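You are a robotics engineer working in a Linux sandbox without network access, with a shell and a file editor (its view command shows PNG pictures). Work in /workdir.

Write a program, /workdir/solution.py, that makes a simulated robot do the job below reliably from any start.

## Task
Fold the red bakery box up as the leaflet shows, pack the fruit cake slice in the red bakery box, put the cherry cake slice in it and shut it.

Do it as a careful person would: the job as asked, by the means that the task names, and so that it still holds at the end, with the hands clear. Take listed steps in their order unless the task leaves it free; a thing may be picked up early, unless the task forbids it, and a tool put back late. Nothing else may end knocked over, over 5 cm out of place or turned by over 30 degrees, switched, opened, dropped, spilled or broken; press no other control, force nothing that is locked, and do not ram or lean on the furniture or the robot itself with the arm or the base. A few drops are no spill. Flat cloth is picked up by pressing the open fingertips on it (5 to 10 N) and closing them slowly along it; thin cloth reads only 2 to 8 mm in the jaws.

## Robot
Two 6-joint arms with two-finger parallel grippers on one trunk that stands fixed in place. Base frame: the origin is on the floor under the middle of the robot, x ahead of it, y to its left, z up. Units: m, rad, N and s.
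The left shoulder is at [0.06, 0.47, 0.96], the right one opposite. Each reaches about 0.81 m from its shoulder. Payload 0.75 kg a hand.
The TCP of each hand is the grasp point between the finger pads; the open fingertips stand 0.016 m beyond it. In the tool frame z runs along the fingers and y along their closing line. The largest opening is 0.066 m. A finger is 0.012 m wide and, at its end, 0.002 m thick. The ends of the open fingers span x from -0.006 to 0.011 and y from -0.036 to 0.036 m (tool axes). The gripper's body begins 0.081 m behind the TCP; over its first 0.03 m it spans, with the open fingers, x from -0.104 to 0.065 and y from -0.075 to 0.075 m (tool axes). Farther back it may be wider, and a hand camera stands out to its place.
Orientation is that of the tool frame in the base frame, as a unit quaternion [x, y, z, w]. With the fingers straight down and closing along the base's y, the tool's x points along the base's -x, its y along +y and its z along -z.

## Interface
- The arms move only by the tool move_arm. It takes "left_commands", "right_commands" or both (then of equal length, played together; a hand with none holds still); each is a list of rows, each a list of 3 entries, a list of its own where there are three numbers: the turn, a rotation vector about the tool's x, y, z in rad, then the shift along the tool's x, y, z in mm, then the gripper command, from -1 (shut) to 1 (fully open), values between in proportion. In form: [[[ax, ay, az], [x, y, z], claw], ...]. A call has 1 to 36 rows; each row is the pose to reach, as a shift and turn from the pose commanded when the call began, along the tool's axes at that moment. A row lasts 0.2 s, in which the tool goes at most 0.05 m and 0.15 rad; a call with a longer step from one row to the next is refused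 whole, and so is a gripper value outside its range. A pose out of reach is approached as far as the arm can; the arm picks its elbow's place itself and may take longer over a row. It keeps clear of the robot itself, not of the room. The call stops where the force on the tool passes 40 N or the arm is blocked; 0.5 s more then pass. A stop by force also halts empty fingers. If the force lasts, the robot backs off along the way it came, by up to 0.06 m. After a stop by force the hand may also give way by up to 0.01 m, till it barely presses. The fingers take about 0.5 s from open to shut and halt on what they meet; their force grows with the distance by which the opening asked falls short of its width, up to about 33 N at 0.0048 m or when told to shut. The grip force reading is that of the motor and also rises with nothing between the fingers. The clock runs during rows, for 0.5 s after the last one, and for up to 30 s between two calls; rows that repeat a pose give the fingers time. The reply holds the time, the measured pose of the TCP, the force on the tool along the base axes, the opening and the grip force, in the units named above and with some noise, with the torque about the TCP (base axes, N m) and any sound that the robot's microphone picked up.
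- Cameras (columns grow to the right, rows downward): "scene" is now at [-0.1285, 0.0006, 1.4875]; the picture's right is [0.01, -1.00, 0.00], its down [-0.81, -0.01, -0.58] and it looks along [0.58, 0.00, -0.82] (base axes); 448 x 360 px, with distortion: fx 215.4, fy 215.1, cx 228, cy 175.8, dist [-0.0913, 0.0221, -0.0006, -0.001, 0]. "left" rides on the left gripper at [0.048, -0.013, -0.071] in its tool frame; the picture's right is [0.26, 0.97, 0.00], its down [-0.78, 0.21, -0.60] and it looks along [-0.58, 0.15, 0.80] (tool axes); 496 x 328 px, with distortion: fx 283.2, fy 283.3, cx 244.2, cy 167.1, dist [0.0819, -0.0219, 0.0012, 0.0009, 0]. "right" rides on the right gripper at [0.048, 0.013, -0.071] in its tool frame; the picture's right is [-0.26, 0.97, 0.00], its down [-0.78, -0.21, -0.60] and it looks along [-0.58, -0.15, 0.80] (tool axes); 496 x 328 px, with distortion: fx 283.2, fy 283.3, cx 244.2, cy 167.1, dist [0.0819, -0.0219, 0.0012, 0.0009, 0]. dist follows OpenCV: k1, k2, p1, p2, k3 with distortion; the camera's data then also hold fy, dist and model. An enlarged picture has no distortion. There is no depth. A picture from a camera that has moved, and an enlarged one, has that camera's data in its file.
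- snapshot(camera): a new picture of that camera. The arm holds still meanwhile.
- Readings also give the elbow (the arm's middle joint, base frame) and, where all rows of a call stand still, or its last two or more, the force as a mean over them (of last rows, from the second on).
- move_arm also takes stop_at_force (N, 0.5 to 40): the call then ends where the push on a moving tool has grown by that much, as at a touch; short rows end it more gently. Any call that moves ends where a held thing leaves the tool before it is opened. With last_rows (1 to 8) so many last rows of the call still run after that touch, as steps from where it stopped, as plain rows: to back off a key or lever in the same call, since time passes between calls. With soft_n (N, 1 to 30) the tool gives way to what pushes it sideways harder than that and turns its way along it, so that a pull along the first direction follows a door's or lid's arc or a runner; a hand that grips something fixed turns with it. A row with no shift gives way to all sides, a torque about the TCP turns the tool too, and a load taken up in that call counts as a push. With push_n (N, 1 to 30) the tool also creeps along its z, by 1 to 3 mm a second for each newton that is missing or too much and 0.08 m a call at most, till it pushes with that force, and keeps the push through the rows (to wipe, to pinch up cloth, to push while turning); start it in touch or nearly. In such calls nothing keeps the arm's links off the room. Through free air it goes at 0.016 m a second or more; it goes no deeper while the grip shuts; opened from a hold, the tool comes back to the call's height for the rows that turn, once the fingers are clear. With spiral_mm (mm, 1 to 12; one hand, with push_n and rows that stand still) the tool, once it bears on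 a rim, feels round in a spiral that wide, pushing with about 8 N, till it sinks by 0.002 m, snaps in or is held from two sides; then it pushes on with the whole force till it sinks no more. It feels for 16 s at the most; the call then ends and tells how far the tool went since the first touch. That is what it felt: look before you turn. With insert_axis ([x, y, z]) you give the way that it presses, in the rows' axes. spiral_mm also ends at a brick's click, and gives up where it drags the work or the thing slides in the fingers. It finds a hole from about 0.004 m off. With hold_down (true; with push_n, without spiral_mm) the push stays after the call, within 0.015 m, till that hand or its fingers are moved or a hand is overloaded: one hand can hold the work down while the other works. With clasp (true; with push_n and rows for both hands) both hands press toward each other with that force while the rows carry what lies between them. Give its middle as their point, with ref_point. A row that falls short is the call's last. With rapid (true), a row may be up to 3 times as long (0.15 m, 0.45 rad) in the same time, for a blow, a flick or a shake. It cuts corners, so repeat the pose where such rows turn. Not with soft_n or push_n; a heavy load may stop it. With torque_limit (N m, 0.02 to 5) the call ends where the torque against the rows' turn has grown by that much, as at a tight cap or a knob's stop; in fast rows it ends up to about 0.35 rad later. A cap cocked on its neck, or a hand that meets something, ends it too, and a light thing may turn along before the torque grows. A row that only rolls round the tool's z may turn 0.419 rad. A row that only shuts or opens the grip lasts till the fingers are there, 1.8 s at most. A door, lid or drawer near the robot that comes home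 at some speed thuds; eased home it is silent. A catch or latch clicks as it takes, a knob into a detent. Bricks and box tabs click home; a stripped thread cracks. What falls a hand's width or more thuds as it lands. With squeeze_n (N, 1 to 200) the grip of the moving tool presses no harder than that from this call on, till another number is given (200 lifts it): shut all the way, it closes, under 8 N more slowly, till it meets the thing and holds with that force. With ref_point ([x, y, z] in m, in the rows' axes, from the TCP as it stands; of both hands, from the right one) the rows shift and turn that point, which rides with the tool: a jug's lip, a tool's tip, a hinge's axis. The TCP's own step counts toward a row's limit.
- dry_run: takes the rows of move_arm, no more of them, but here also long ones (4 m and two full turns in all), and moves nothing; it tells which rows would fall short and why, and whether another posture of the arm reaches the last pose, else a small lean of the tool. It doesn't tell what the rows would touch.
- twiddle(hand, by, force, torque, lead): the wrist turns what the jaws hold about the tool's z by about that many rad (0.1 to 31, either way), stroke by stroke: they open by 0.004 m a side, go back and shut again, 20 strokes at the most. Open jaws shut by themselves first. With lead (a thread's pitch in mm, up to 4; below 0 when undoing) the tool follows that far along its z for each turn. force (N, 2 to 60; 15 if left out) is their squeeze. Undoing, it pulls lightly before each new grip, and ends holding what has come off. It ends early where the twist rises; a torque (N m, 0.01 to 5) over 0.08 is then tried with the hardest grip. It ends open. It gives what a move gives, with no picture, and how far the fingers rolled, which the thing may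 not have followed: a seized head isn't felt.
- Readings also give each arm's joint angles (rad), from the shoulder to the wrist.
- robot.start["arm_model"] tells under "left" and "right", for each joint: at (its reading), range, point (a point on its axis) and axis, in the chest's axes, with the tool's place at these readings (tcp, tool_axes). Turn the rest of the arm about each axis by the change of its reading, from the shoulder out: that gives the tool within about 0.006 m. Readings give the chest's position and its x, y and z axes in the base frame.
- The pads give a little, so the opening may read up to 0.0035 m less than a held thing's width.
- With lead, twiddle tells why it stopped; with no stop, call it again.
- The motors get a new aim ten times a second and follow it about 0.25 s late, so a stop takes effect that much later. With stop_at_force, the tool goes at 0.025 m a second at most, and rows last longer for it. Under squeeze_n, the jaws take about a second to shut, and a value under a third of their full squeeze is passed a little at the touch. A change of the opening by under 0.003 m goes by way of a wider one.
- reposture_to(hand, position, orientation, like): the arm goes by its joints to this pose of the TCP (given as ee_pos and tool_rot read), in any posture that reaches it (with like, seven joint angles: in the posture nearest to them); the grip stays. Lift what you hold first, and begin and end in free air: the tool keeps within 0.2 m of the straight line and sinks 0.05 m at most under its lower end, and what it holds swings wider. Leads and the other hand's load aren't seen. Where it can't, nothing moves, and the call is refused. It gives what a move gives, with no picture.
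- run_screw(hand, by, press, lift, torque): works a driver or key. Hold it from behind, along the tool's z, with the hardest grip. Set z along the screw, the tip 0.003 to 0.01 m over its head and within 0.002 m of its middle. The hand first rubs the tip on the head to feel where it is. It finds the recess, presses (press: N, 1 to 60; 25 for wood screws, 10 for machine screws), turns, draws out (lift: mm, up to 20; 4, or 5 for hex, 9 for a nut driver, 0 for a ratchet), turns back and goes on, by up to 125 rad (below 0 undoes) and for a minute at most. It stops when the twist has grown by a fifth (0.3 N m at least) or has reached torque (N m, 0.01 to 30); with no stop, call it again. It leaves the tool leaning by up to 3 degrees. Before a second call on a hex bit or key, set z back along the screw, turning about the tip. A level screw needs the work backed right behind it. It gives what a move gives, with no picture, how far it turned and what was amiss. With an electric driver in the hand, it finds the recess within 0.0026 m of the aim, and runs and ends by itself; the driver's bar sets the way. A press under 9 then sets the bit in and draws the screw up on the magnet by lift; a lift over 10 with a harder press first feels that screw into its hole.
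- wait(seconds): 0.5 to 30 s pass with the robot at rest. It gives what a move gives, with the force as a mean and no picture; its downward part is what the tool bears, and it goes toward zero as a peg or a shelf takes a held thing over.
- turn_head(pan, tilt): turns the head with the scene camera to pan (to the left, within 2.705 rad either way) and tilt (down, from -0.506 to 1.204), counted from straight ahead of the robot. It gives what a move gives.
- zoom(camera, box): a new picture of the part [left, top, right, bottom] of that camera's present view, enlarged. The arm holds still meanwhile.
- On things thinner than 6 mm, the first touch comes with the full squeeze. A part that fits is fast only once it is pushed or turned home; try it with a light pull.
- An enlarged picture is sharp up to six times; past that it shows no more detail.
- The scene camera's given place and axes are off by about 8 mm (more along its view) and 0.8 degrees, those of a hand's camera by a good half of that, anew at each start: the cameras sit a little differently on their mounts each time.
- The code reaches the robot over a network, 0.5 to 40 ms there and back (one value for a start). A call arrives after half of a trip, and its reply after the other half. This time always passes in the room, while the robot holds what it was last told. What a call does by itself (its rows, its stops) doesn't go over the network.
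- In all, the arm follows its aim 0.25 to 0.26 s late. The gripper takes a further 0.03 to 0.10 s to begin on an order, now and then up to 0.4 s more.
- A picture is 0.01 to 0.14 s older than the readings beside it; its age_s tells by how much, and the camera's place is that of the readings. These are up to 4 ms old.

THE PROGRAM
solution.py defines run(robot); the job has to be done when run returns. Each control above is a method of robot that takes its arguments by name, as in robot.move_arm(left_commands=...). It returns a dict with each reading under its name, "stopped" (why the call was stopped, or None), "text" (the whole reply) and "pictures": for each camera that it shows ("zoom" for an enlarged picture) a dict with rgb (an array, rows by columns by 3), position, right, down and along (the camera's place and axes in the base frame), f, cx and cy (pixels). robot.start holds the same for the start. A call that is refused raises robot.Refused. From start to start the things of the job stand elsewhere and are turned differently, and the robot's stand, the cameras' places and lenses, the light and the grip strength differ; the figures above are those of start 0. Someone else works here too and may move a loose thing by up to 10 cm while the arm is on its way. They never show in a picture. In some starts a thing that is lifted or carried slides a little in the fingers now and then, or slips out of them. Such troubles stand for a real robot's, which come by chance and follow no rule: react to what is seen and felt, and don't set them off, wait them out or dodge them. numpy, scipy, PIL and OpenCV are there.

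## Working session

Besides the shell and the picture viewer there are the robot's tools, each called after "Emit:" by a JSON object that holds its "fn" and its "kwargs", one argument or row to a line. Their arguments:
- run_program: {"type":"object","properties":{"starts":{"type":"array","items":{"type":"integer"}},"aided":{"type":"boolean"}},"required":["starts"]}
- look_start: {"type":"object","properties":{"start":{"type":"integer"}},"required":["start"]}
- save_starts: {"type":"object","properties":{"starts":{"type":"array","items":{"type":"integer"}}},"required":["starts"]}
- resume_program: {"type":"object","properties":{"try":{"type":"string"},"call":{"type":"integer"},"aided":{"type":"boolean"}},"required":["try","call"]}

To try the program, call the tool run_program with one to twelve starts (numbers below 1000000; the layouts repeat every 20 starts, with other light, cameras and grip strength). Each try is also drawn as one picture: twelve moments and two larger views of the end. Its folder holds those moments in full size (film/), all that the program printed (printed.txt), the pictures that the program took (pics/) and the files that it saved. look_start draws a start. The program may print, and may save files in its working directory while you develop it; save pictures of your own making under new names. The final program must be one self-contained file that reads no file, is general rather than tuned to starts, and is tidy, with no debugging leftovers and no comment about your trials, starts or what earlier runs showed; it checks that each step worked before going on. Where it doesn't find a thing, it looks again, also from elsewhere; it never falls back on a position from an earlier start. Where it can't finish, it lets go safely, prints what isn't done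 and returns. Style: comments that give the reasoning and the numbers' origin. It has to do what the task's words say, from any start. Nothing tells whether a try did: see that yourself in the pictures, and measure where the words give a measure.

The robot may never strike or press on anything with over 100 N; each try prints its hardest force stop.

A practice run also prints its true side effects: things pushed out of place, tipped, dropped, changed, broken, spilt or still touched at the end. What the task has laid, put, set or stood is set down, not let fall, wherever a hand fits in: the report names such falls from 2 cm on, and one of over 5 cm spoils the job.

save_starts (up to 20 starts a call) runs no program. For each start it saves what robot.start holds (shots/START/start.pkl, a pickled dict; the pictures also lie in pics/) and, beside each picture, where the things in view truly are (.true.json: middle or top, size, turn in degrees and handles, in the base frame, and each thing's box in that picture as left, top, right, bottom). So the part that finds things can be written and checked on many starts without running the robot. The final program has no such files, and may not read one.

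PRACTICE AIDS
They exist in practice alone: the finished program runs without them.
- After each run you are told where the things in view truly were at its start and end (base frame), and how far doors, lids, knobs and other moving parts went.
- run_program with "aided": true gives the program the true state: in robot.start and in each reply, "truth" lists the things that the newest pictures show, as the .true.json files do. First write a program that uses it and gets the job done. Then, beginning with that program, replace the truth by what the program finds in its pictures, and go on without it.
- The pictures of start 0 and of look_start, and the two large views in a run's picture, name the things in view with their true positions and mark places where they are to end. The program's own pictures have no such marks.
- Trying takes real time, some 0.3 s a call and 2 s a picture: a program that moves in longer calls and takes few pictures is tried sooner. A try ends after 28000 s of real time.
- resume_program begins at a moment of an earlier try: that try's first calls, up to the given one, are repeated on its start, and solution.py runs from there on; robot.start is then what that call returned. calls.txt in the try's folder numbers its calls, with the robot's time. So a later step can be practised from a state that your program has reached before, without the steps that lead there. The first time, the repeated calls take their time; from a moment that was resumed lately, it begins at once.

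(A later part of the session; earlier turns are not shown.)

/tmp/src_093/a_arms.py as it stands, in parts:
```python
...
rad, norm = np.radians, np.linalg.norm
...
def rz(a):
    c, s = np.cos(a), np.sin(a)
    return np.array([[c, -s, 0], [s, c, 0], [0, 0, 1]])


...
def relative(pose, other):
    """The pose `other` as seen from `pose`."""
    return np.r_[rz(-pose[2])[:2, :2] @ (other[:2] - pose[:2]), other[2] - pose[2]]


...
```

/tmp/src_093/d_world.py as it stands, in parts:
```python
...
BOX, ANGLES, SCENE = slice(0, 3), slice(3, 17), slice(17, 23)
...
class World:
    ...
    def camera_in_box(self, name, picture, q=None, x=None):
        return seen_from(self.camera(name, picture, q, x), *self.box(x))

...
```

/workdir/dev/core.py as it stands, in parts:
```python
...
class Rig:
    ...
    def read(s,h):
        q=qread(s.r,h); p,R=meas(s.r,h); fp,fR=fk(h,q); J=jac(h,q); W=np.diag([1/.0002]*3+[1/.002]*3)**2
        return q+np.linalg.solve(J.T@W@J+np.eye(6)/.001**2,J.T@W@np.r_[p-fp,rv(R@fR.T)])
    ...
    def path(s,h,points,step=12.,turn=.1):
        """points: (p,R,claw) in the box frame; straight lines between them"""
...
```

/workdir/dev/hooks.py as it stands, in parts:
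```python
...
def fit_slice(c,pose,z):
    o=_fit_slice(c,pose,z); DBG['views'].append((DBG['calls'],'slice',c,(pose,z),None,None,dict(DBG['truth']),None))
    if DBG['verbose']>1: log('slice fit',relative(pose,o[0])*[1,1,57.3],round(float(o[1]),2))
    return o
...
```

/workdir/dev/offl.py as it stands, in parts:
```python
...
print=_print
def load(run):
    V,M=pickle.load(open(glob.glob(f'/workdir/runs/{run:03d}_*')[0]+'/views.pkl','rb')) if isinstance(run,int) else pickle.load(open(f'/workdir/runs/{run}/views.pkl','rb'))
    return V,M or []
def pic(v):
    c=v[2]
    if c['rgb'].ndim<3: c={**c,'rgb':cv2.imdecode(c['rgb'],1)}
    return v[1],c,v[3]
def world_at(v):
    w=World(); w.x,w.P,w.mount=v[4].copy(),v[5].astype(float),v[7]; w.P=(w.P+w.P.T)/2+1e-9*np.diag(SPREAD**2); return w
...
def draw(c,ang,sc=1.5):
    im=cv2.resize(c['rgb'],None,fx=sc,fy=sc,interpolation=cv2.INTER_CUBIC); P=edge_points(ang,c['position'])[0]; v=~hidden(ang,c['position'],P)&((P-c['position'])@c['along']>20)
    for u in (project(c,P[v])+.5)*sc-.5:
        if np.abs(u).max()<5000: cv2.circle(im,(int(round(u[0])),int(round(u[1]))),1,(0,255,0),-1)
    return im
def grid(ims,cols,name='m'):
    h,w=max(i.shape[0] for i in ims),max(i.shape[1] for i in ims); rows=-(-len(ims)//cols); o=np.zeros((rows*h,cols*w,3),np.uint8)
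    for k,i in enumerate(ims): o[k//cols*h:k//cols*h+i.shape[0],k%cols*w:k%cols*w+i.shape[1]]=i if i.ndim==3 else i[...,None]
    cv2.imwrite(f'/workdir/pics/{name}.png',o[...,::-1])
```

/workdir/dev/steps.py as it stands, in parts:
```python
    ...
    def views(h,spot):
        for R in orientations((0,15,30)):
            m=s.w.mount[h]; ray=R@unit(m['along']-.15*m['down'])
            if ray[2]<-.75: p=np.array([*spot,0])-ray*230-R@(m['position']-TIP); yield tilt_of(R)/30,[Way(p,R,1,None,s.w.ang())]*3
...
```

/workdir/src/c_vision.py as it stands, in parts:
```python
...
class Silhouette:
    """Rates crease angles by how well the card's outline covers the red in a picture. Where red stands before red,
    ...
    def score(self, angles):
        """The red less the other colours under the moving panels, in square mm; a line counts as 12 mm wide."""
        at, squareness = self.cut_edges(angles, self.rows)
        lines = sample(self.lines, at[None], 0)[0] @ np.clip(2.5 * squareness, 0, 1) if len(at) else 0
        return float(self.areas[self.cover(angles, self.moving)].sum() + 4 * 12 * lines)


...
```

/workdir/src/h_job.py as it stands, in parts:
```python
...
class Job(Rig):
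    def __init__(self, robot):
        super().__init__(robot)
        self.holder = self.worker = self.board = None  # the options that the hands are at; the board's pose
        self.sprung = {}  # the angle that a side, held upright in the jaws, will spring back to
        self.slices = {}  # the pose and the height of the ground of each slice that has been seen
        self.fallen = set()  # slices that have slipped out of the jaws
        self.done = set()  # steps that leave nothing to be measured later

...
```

View /workdir/pics/m.png

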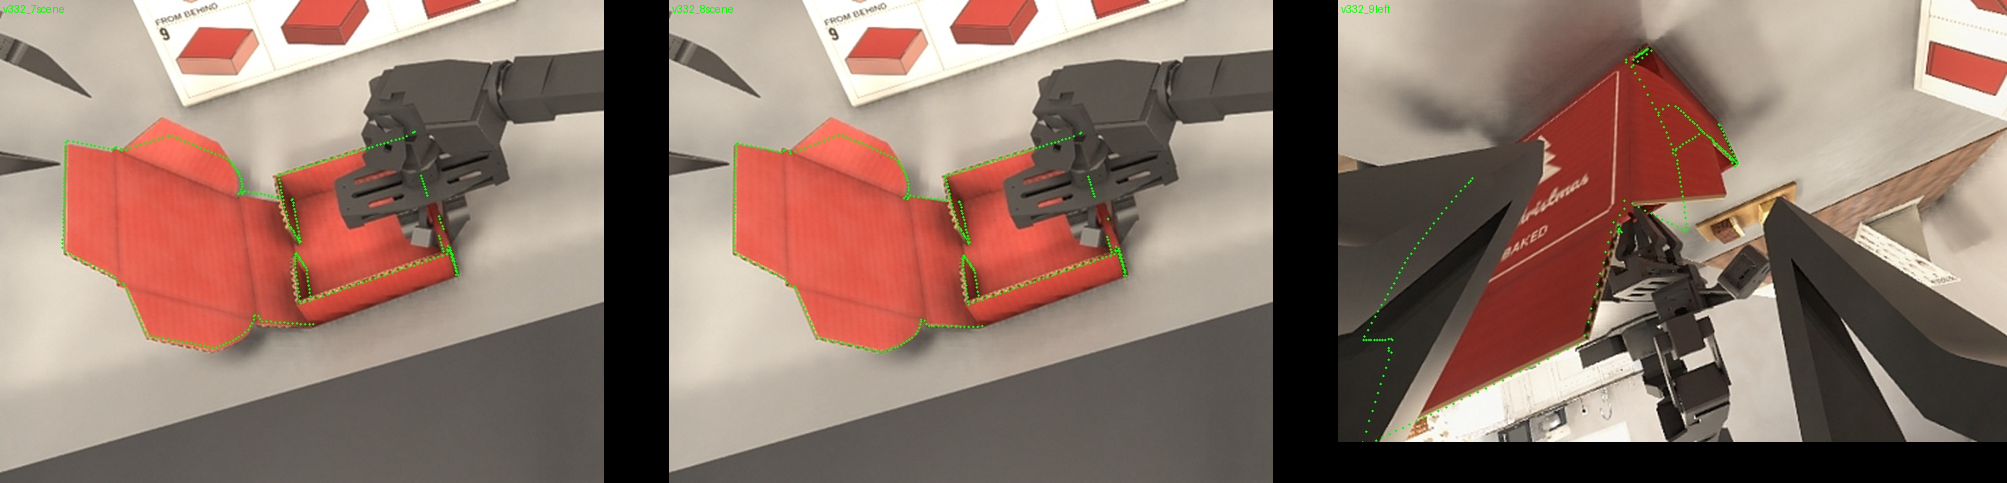

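```bash
cd /workdir; cat dev/offl.py | head -40; cat src/d_world.py
```

```text
import os,glob,pickle,time,sys
os.chdir('/tmp')
exec(''.join(open(f).read() for f in sorted(glob.glob('/workdir/src/[a-h]_*.py'))))
exec(open('/workdir/dev/hooks.py').read().split('def snap(s)')[0])
print=_print
def load(run):
    V,M=pickle.load(open(glob.glob(f'/workdir/runs/{run:03d}_*')[0]+'/views.pkl','rb')) if isinstance(run,int) else pickle.load(open(f'/workdir/runs/{run}/views.pkl','rb'))
    return V,M or []
def pic(v):
    c=v[2]
    if c['rgb'].ndim<3: c={**c,'rgb':cv2.imdecode(c['rgb'],1)}
    return v[1],c,v[3]
def world_at(v):
    w=World(); w.x,w.P,w.mount=v[4].copy(),v[5].astype(float),v[7]; w.P=(w.P+w.P.T)/2+1e-9*np.diag(SPREAD**2); return w
def tang(v,base):
    DBG['truth']=v[6]; return {**base,**true_angles()}
def draw(c,ang,sc=1.5):
    im=cv2.resize(c['rgb'],None,fx=sc,fy=sc,interpolation=cv2.INTER_CUBIC); P=edge_points(ang,c['position'])[0]; v=~hidden(ang,c['position'],P)&((P-c['position'])@c['along']>20)
    for u in (project(c,P[v])+.5)*sc-.5:
        if np.abs(u).max()<5000: cv2.circle(im,(int(round(u[0])),int(round(u[1]))),1,(0,255,0),-1)
    return im
def grid(ims,cols,name='m'):
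    h,w=max(i.shape[0] for i in ims),max(i.shape[1] for i in ims); rows=-(-len(ims)//cols); o=np.zeros((rows*h,cols*w,3),np.uint8)
    for k,i in enumerate(ims): o[k//cols*h:k//cols*h+i.shape[0],k%cols*w:k%cols*w+i.shape[1]]=i if i.ndim==3 else i[...,None]
    cv2.imwrite(f'/workdir/pics/{name}.png',o[...,::-1])
# --------------------------------------------------------------------------------------------------- the filter

# The state: the box's pose, its creases, the scene camera's shift and turn, and for each arm its joints' offsets
# (6), a shift and turn of the whole (6), the joints' give under load (4) and a shift and turn that fade as the arm
# moves on (6). The spreads follow the stated errors: 8 mm and 0.8 degrees, and some mm and 2 to 6 degrees.
BOX, ANGLES, SCENE = slice(0, 3), slice(3, 17), slice(17, 23)
ARM = {'left': slice(23, 45), 'right': slice(45, 67)}
ARM_SPREAD = np.r_[.015, .02, .025, [.045] * 3, 9, 9, 7, [.008] * 3, .002, .004, .02, .02, [1.5] * 3, [.009] * 3]
SPREAD = np.r_[18, 18, .06, [.3] * 14, [7] * 3, [.011] * 3, ARM_SPREAD, ARM_SPREAD]


class World:
    """A Kalman filter for where the box, its panels, the fingertips and the cameras truly are."""

    def __init__(self):
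        self.x, self.P, self.mount = np.zeros(len(SPREAD)), np.diag(SPREAD ** 2), {}

    @property
    def pose(self):
        return self.x[BOX].copy()

    def box(self, x=None):
        x = self.x if x is None else x
        return rz(x[2]), np.r_[x[:2] / 1000, TABLE]

    def angles(self, x=None):
        return dict(zip(CREASES, (self.x if x is None else x)[ANGLES].tolist()))

    def expect(self, angles, spread):
        for name, angle in angles.items():
            i = ANGLES.start + CREASES.index(name)
            self.P[i, :] = self.P[:, i] = 0
            self.x[i], self.P[i, i] = angle, spread ** 2

    def box_may_have_moved(self, mm):
        self.P[BOX, BOX] += np.diag([mm, mm, mm / 160]) ** 2

    def arm_moved(self, hand, way):
        i, kept = np.arange(ARM[hand].stop - 6, ARM[hand].stop), np.exp(-way / 1.5)
        self.x[i] *= kept
        self.P[i, :] *= kept
        self.P[:, i] *= kept
        self.P[i, i] += (1 - kept ** 2) * ARM_SPREAD[-6:] ** 2

    def tcp(self, hand, q, x=None):
        """The true pose of the TCP at these joint readings."""
        a = (self.x if x is None else x)[ARM[hand]]
        load = gravity(hand, q)[1:5] - [5, 3, 0, 0]  # counted from a middling posture
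        p, R = forward(hand, q + a[:6] + np.r_[0, a[12:16] * load, 0])
        return p + (a[6:9] + a[16:19]) / 1000, rotation(a[9:12] + a[19:22]) @ R

    def tips(self, hand, q):
        """The true pose of the fingertips in the box frame."""
        (p, R), (Rb, origin) = self.tcp(hand, q), self.box()
        return Rb.T @ ((p - origin) * 1000 + R @ TIP), Rb.T @ R

    def rough_joints(self, hand, p, R):
        """Joint readings for any number of fingertip poses in the box frame, without the give under load."""
        a, (Rb, origin) = self.x[ARM[hand]], self.box()
        p = origin + ((p - R @ TIP) @ Rb.T - a[6:9] - a[16:19]) / 1000
        return inverse(hand, p, rotation(-a[9:12] - a[19:22]) @ Rb @ R) - a[:6]

    def joints(self, hand, p, R, near):
        """The joint readings at which the fingertips truly have this pose in the box frame."""
        q, (Rb, origin) = self.rough_joints(hand, p, R), self.box()
        q = q if np.abs(q - near).max() < 1.5 else near
        p, R, lever = origin + Rb @ (p - R @ TIP) / 1000, Rb @ R, np.array([1, 1, 1, .2, .2, .2])
        for _ in range(8):
            at, turned = self.tcp(hand, q)
            error = np.r_[p - at, rotvec(R @ turned.T)] * lever
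            if np.abs(error).max() < 1e-4:
                break
            J = jacobian(hand, q) * lever[:, None]
            q = q + np.clip(np.linalg.solve(J.T @ J + 1e-6 * np.eye(6), J.T @ error), -.3, .3)
        if np.abs(error).max() > 2e-3 or (q < Q_LOW + .02).any() or (q > Q_HIGH - .02).any() or q[2] < .3:
            raise Stuck(f'the {hand} hand does not reach')
        return q

    def camera(self, name, picture, q=None, x=None):
        """A picture's camera with its true place and axes in the base frame."""
        if name == 'scene':
            error = (self.x if x is None else x)[SCENE]
            return nudged(picture, error[:3] / 1000, error[3:])
        p, R = self.tcp(name, q, x)
        return carried({**picture, **self.mount[name]}, R, p + R @ self.mount[name]['position'] / 1000)

    def camera_in_box(self, name, picture, q=None, x=None):
        return seen_from(self.camera(name, picture, q, x), *self.box(x))

    def derivatives(self, function, *parts):
        """The derivatives of a function of the state by the parts of the state that it depends on."""
        now, steps = function(self.x), np.diag(.01 * np.sqrt(np.diag(self.P)))
        H = np.zeros((len(now), len(self.x)))
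        for j in np.r_[parts]:
            H[:, j] = (function(self.x + steps[j]) - now) / steps[j, j]
        return H

    def felt(self, hand, q, point, z):
        """Takes in that a point of the tool touches something z over the table, unless that is hard to believe."""
        def height(x):
            p, R = self.tcp(hand, q, x)
            return (p[2:] - TABLE) * 1000 + R[2] @ point

        H, error = self.derivatives(height, ARM[hand])[0], z - height(self.x)[0]
        variance = H @ self.P @ H + .7 ** 2
        if abs(error) < 3 * np.sqrt(variance) + 2:
            gain = self.P @ H / variance
            self.x, self.P = self.x + gain * error, self.P - np.outer(gain, gain) * variance

    def fit(self, name, picture, q, reach=8, without=()):
        """Takes in the card's edges in a picture, looking at least `reach` pixels from where they are due."""
        r, g, b = smooth(picture['rgb'], .7).transpose(2, 0, 1)
        redness, robot = r - (g + b) / 2, robot_mask(picture['rgb'])
        first = self.camera_in_box(name, picture, q)

        def shown(x):  # all that one picture can tell: the camera's pose in the box frame, and the creases
            camera = self.camera_in_box(name, picture, q, x)
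            return np.r_[camera['position'], 100 * rotvec(axes_of(camera) @ axes_of(first).T), x[ANGLES]]

        H = self.derivatives(shown, BOX, SCENE if name == 'scene' else ARM[name])
        H[6:, ANGLES] = np.eye(len(CREASES))
        root = np.linalg.cholesky(H @ self.P @ H.T + 1e-6 * np.eye(len(H)))
        gain, z = self.P @ H.T @ np.linalg.inv(root).T, np.zeros(len(H))
        # The less sure the camera's pose, the farther the edges may be from their places.
        drift = root[:3] / norm(first['position']) + np.cross(root[3:6].T / 100, first['along']).T
        reach = int(np.clip(1.5 * first['f'] * norm(axes_of(first)[:, :2].T @ drift) + 4, reach, 35))
        for pixels in [reach] + [n for n in (25, 15, 8, 5, 3, 3) if n < reach]:
            x = self.x + gain @ z
            camera = self.camera_in_box(name, picture, q, x)
            i, found, across, face = find_card_edges(camera, self.angles(x), redness, robot, pixels, without)
            if len(i) < 8:
                return

            def misses(d):
                moved, angles = nudged(camera, d[:3], d[3:6] / 100), dict(zip(CREASES, x[ANGLES] + d[6:]))
                points = edge_points(angles, moved['position'], EDGES[i], face)[0]
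                return ((project(moved, points) - found) * across).sum(1)

            residuals = misses(np.zeros(len(z)))
            J = np.column_stack([(misses(e * .02) - residuals) / .02 for e in np.eye(len(z))]) @ root
            # Neighbouring samples share their errors, so each counts a quarter.
            step, information = robust_step(J, residuals, z, np.maximum(.8, pixels / 2 * .8 ** np.arange(8)), .25)
            z = z + step
        self.x = self.x + gain @ z
        self.P = self.P - gain @ (np.eye(len(z)) - np.linalg.inv(information)) @ gain.T
```

```bash
cd /workdir; cat > /tmp/t1.py <<'E'
exec(open('/workdir/dev/offl.py').read())
V,M=load('108_start77')
for m in M:
    if m[0] in (332,):
        call,creases,expected,b,_,n0,n1,t=m
        vs=V[n0:n1]; print([v[1] for v in vs])
        w=world_at(vs[-2]); 
        ims=[]
        for v in vs[-2:]:
            cam=w.camera_in_box(*pic(v)); S=Silhouette(cam,expected,creases)
            for base in (t,{**expected}):
                print(v[1],[round(S.score({**base,'wingR':a})-S.score({**base,'wingR':50})) for a in range(0,121,10)], round(base['back']),round(base['lid']))
            ims+= [draw(cam,t,1),cv2.resize(np.uint8(np.clip(128+S.areas*50/np.abs(S.areas).max()*2,0,255)),None,fx=2,fy=2),np.uint8(np.clip(128+S.lines*127,0,255))]
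        grid(ims,3)
E
python /tmp/t1.py
```

```text
['scene', 'scene', 'left']
scene [-815, -256, 175, 174, 101, 0, 23, 108, 155, -227, -682, -1266, -2057] 45 16
scene [-1090, -592, -140, 137, 83, 0, 79, 248, 16, -431, -962, -1701, -2545] 45 13
left [-686, -651, -567, -385, -235, 0, -75, -204, -294, -350, -190, -89, -123] 45 16
left [-293, -369, -293, -185, -7, 0, 168, 77, 31, 17, 189, 250, 218] 45 13
```

View /workdir/pics/m.png

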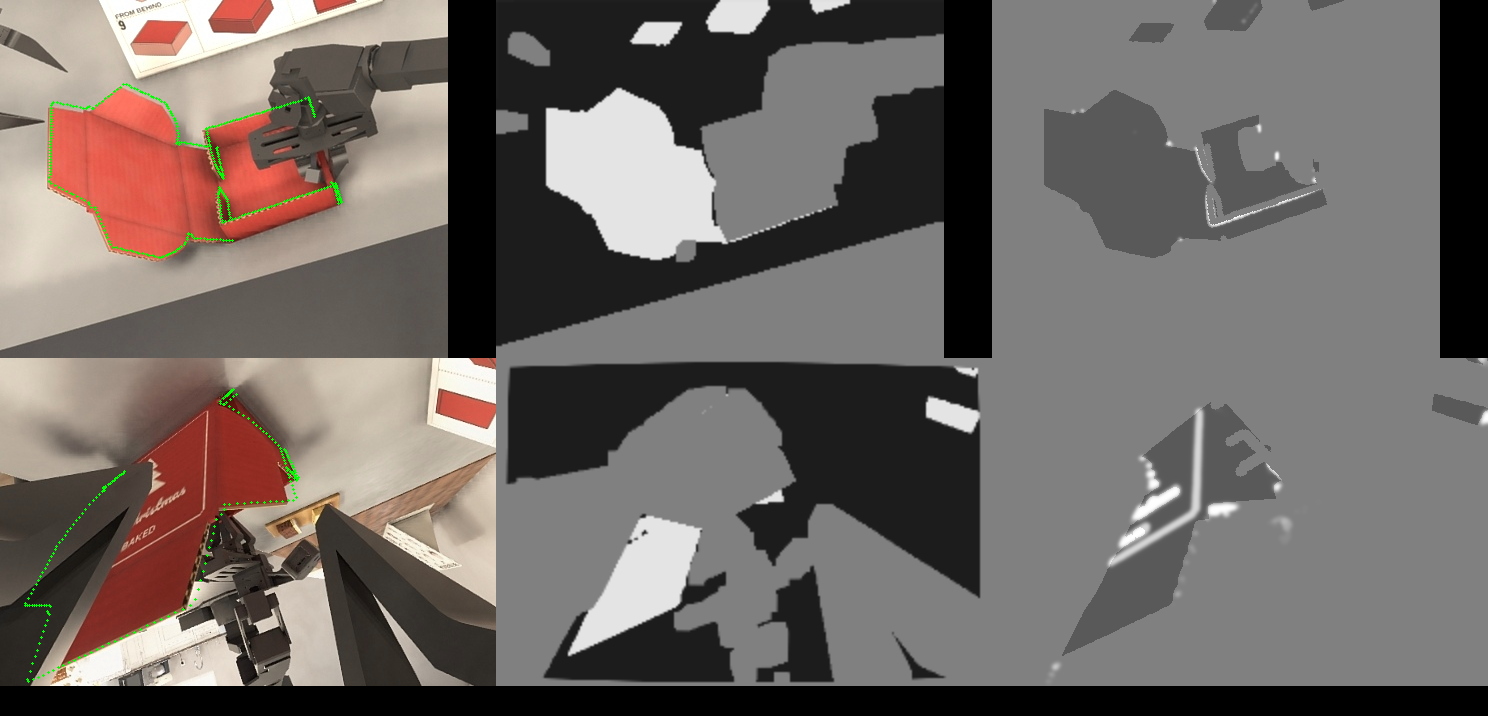

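```bash
cd /workdir; cat > /tmp/t2.py <<'E'
exec(open('/workdir/dev/offl.py').read())
rows=[]
for d in sorted(glob.glob('/workdir/runs/10[0-8]_start*')):
    if not os.path.exists(d+'/views.pkl'): continue
    V,M=load(d.split('/')[-1])
    for v in V:
        if v[1]!='slice' or 'dist' in v[2]: continue
        pose,z=v[3]; T=v[6]
        k=min(('fruit','cherry'),key=lambda k:norm(np.array(T[k+' cake slice']['centre'][:2])*1000-pose[:2]))
        t=np.array(T[k+' cake slice']['centre'][:2])*1000
        f=fit_slice(v[2],pose,z)[0]
        R=rz(pose[2])[:2,:2]; s=np.sign(R[0,1]) 
        rows.append((k,z,(R.T@(pose[:2]-t))*s,(R.T@(f[:2]-t))*s,d[-11:],v[0]))
for k in ('fruit','cherry'):
  for z in (3,10):
    r=[x for x in rows if x[0]==k and x[1]==z]
    print(k,z,len(r),'coarse across',np.sort([x[2][1] for x in r]).round().astype(int).tolist()[::1 if z==3 else 3]);print('   fine across',np.sort([x[3][1] for x in r]).round().astype(int).tolist()[::1 if z==3 else 3]); print('   along',np.abs([x[2][0] for x in r]).max().round(),np.abs([x[3][0] for x in r]).max().round(),'max fine-coarse',np.abs([x[3]-x[2] for x in r]).max(0))
E
python /tmp/t2.py
```

```text
fruit 3 22 coarse across [-10, -10, -8, -8, -7, -7, -7, -5, -3, -3, -2, -1, 0, 0, 0, 1, 2, 2, 4, 5, 5, 5]
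   fine across [-6, -5, -4, -4, 0, 0, 2, 2, 2, 3, 3, 3, 3, 4, 4, 4, 5, 6, 7, 8, 8, 8]
   along 9.0 8.0 max fine-coarse [ 2. 12.]
fruit 10 24 coarse across [-3, 1, 3, 4, 4, 6, 8, 10]
   fine across [-3, 1, 3, 5, 5, 6, 8, 10]
   along 7.0 9.0 max fine-coarse [2. 2.]
cherry 3 26 coarse across [-12, -6, -5, -3, -2, -2, 2, 3, 3, 4, 5, 7, 13, 15, 16, 16, 18, 20, 22, 22, 23, 23, 25, 25, 26, 27]
   fine across [-6, -5, -3, 1, 1, 2, 3, 4, 4, 4, 5, 5, 6, 7, 7, 8, 10, 10, 10, 13, 14, 15, 15, 16, 17, 17]
   along 9.0 8.0 max fine-coarse [ 2. 13.]
cherry 10 84 coarse across [-6, -4, 0, 0, 1, 1, 2, 2, 3, 3, 4, 4, 5, 5, 5, 5, 6, 6, 7, 7, 8, 8, 8, 9, 9, 10, 10, 11]
   fine across [-6, -3, -1, 0, 0, 0, 1, 1, 2, 2, 3, 4, 5, 5, 5, 6, 6, 6, 6, 7, 7, 7, 7, 8, 8, 9, 9, 9]
   along 10.0 11.0 max fine-coarse [8. 5.]
```

```bash
cd /workdir; cat > /tmp/t2.py <<'E'
exec(open('/workdir/dev/offl.py').read())
ims=[]
for d in sorted(glob.glob('/workdir/runs/10[0-8]_start*')):
    if not os.path.exists(d+'/views.pkl'): continue
    V,M=load(d.split('/')[-1]); out=[]; last=None
    for v in V:
        if v[1]=='scene': last=v
        if v[1]!='slice' or 'dist' in v[2] or v[3][1]!=3 or last is None: continue
        pose,z=v[3]; T=v[6]
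        k=min(('fruit','cherry'),key=lambda k:norm(np.array(T[k+' cake slice']['centre'][:2])*1000-pose[:2]))
        t=np.array(T[k+' cake slice']['centre'][:2])*1000
        f,c=fit_slice(v[2],pose,z); f2,c2=fit_slice(v[2],f,z)
        bp=last[4][BOX]
        out.append(k[0]+' %.0f>%.0f>%.0f (%.0f) c%.2f %.2f'%(*[relative(bp,p)[0] for p in (pose,f,f2)],relative(bp,np.r_[t,0])[0],c,c2))
    if out: print(d[-11:],' | '.join(out))
E
python /tmp/t2.py
```

```text
102_start41 f 26>29>29 (28) c0.34 0.34 | c -16>-26>-27 (-29) c0.35 0.35
102_start42 f 23>24>24 (30) c0.32 0.32 | c -28>-28>-28 (-22) c0.35 0.35
102_start44 f 28>30>30 (30) c0.27 0.27 | c -33>-30>-30 (-31) c0.35 0.35
102_start47 f 28>30>30 (24) c0.30 0.30 | c -38>-35>-35 (-42) c0.35 0.35
102_start48 f 25>29>29 (25) c0.34 0.34 | c -20>-32>-32 (-38) c0.34 0.34
102_start50 f 28>30>30 (28) c0.23 0.23 | c -12>-22>-28 (-35) c0.21 0.27
102_start52 f 20>29>29 (30) c0.35 0.35 | c -40>-34>-34 (-35) c0.35 0.35
102_start53 f 25>27>27 (32) c0.34 0.34 | c -43>-34>-34 (-31) c0.35 0.35
102_start54 f 28>29>29 (33) c0.34 0.34 | c -28>-23>-23 (-24) c0.29 0.29
102_start55 f 28>28>28 (22) c0.35 0.35 | c -15>-24>-30 (-41) c0.27 0.28
102_start56 f 25>27>27 (20) c0.27 0.27 | c -40>-33>-33 (-43) c0.30 0.30
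102_start59 f 28>31>31 (22) c0.34 0.34 | c -13>-26>-26 (-36) c0.33 0.33
108_start60 f 20>31>31 (28) c0.32 0.32 | c -15>-27>-27 (-31) c0.35 0.35
108_start61 f 25>28>28 (32) c0.34 0.34 | c -16>-28>-28 (-23) c0.35 0.35
108_start63 f 18>29>29 (27) c0.34 0.34 | c -40>-34>-34 (-38) c0.31 0.33
108_start64 f 28>29>29 (27) c0.29 0.29 | c -12>-22>-30 (-37) c0.19 0.29
108_start65 f 25>27>27 (23) c0.28 0.28 | c -38>-31>-31 (-40) c0.22 0.22
108_start66 f 20>31>31 (23) c0.34 0.34 | c -37>-34>-34 (-41) c0.35 0.35
108_start69 f 20>31>31 (23) c0.34 0.34 | c -15>-27>-27 (-36) c0.35 0.35
108_start71 f 27>31>31 (27) c0.35 0.35 | c -16>-26>-26 (-31) c0.35 0.35
108_start77 f 28>29>29 (26) c0.23 0.23 | c -12>-20>-29 (-37) c0.22 0.30 | c -10>-21>-30 (-37) c0.20 0.31 | c -5>-12>-25 (-27) c0.23 0.35 | c -7>-15>-26 (-30) c0.23 0.35 | c -37>-35>-35 (-39) c0.35 0.35
108_start78 f 20>31>31 (28) c0.35 0.35 | c -22>-33>-33 (-38) c0.35 0.35
```

```bash
cd /workdir; for d in runs/108_start*; do echo "== ${d:9}"; sed -n '/== folding front earL/,/== locking/p' $d/log.txt | grep -E 'wait|measured front [0-9]{2}|click' | sed -e 's/#[0-9]* //' -e 's/measured//' -e 's/ t0>/>/' -e 's/<r[^>]*>//' | grep -vE 'wait.*r\[ *-?[0-9]+ -1[3-5][0-9]' | cut -c1-105 ; done
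```

```text
== start60
wait top=93 inner=5 r[ -23 -125    3] F[ -6 -25  11] w2.1
wait feR=97 feL=99 front=73 top=82 inner=7 r[-25 -37  80] F[ -8 -13   4] w50.0
t326  front 37(38) top 31(52) inner 30(4) [370. 105.   4.] feR=80 feL=80 front=38 top=52 inner=4 
!! 276 heard: click, click
t378  front 87(90) [370. 104.   5.] sideR=91 sideL=89 feR=90 feL=90 front=90 top=82 inner=97
== start61
wait top=98 inner=5 r[ -50 -124    4] F[ -1 -26  12] w1.7
wait feR=102 feL=105 front=57 inner=10 r[-52 -36  77] F[ -5 -15   6] w49.6
t390  front 29(27) top 30(56) inner 29(5) [318. 159.  21.] feR=78 feL=81 front=27 top=56 inner=5
wait feR=105 feL=106 front=82 top=77 r[-51 -36  78] F[ -8 -16   6] w50.0
t406  front 44(44) top 32(56) inner 31(5) [318. 159.  21.] feR=78 feL=81 front=44 top=56
!! 329 heard: click, click
t463  front 88(89) [353. 106.  16.] sideR=91 sideL=89 feR=90 feL=90 front=89 top=87 inner=92 
== start63
wait top=90 inner=8 r[  25 -125    3] F[ -7 -24  11] w2.0
wait feR=101 feL=104 front=78 top=76 inner=11 r[ 25 -36  79] F[ -9 -12   4] w50.3
t321  front 42(42) top 30(50) inner 30(8) [330. 100.  10.] feR=80 feL=78 front=42 top=50 inner=8
!! 251 heard: click, click
t380  front 88(90) [333.  99.  10.] sideR=89 sideL=89 feR=90 feL=90 front=90 top=83 inner=96 
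== start64
wait top=92 inner=6 r[ -25 -126    4] F[ -8 -26  12] w2.2
wait feR=104 feL=103 front=79 top=78 r[-26 -36  79] F[ -8 -13   4] w50.4
t307  front 40(42) top 32(52) inner 32(5) [377. 102.   4.] feR=80 feL=80 front=42 top=52
!! 243 heard: click, click
t361  front 88(90) [376. 102.   3.] sideR=90 sideL=89 feR=90 feL=90 front=90 top=84 inner=95
== start65
wait front=-0 top=91 inner=5 r[ -24 -125    3] F[ -6 -23   9] w2.5
wait sideR=80 feR=101 feL=102 front=84 top=72 r[-27 -37  80] F[-4 -9  5] w50.5
t433  front 44(44) top 30(51) inner 29(2) [369. 107.   4.] feR=80 feL=81 front=44 top=51 inner=2 
!! 388 heard: click, click
t491  front 87(89) [368. 106.   4.] sideR=91 sideL=89 feR=90 feL=90 front=89 top=89 inner=90
== start66
wait top=91  r[  25 -126    3] F[-10 -27  14] w2.2
wait feR=110 feL=110 front=84 top=73 inner=13 r[ 23 -36  77] F[-10 -14   5] w49.7
t305  front 47(45) top 31(51) inner 30(10) [372.  94.  -2.] feR=80 feL=79 front=45 top=51 inner=10
!! 236 heard: click, click
t353  front 87(89) [368.  95.  -2.] sideR=91 sideL=89 feR=90 feL=90 front=89 top=90 inner=90 
== start69
wait front=-0 top=94  r[ -24 -126    3] F[ -4 -23  13] w2.2
wait feR=110 feL=108 front=86 top=74 inner=4 r[-26 -36  77] F[ -8 -13   4] w49.6
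t290  front 45(46) top 31(53) inner 30(2) [356. 104.   3.] feR=80 feL=80 front=46 top=53
!! 236 heard: click, click
t336  front 87(90) [362.  98.   4.] sideR=89 sideL=89 feR=90 feL=90 front=90 top=82 inner=97 
== start71
wait front=-0 top=98 inner=5 r[  27 -126    3] F[ -7 -24  10] w2.1
wait feR=94 feL=101 front=71 top=84 r[ 26 -36  82] F[ -6 -11   3] w49.9
t353  front 36(37) top 33(56) inner 32(3) [331.  98.  -2.] feR=82 feL=80 front=37 top=56
!! 302 heard: click, click
t400  front 87(90) [331.  96.  -2.] sideR=92 sideL=89 feR=90 feL=90 front=90 top=88 inner=92 
== start74
END 468 302.4 {'move_arm': (126, 187), 'snapshot': (69, 45), 'zoom': (112, 62), 'wait': (6, 29), 'repostu
== start77
wait top=93 inner=4 r[ -24 -126    3] F[ -6 -24  11] w2.0
wait feR=106 feL=106 front=81 top=77 r[-25 -36  78] F[ -7 -12   5] w50.5
t312  front 44(43) top 29(52) inner 28(4) [376.  97.   3.] feR=80 feL=79 front=43 top=52
!! 240 heard: click, click
t360  front 89(90) [373.  95.   3.] sideR=90 sideL=89 feR=90 feL=90 front=90 top=86 inner=93 
== start78
wait top=93 inner=6 r[  26 -126    3] F[ -8 -27  11] w2.0
wait feR=105 feL=103 front=81 top=75 inner=8 r[ 23 -36  80] F[ -9 -13   5] w50.5
t391  front 44(43) top 29(52) inner 28(5) [330. 120.   4.] feR=79 feL=80 front=43 top=52 inner=5
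wait sideR=88 sideL=88 feR=90 feL=90 front=90 top=73 inner=105  r[-34 -71  73] F[ 0  1 -7] w29.8
!! 323 heard: click, click
t446  front 88(90) [333. 122.   5.] top=81 inner=98
== start79
wait top=97 inner=7  r[ -49 -127    3] F[ -8 -26  11] w2.1
wait feR=102 feL=97 front=64 top=89 inner=10 r[-50 -36  80] F[ -8 -12   4] w50.4
t339  front 34(33) top 30(55) inner 30(5) [389.  96.   4.] feR=79 feL=83 front=33 top=55 inner=5
wait sideL=78 front=56 top=27 inner=33  r[-34 -71  71] F[ 1  1 -6] w30.6
t403  front 50(51) top 30(26) inner 30(33) [387. 103.   2.] front=51
wait sideL=81 top=34 inner=66 r[-34 -70  71] F[ 2  5 -5] w29.7
t447  front 49(52) top 50(34) inner 50(66) [385. 101.   2.] 
wait sideL=79 front=57 top=1 inner=51  r[-33 -71  72] F[ 3  4 -7] w29.8
t506  front 48(51) top 28(1) inner 28(51) [384. 115.   0.] front=51
wait sideL=81 feR=81 front=60 top=24 inner=75  r[-34 -72  73] F[ 1  1 -6] w29.6
t557  front 49(52) top 46(20) inner 46(70) [403.  89.   9.] feR=79 front=52 top=20 inner=70
wait sideR=74 front=58 top=4 inner=54  r[-33 -71  72] F[ 0  2 -6] w30.0
t608  front 49(52) top 31(4) inner 31(54) [407.  99.   9.] front=52
END 884 608.1 {'move_arm': (269, 492), 'snapshot': (88, 60), 'zoom': (78, 45), 'wait': (15, 58), 'repostu
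```

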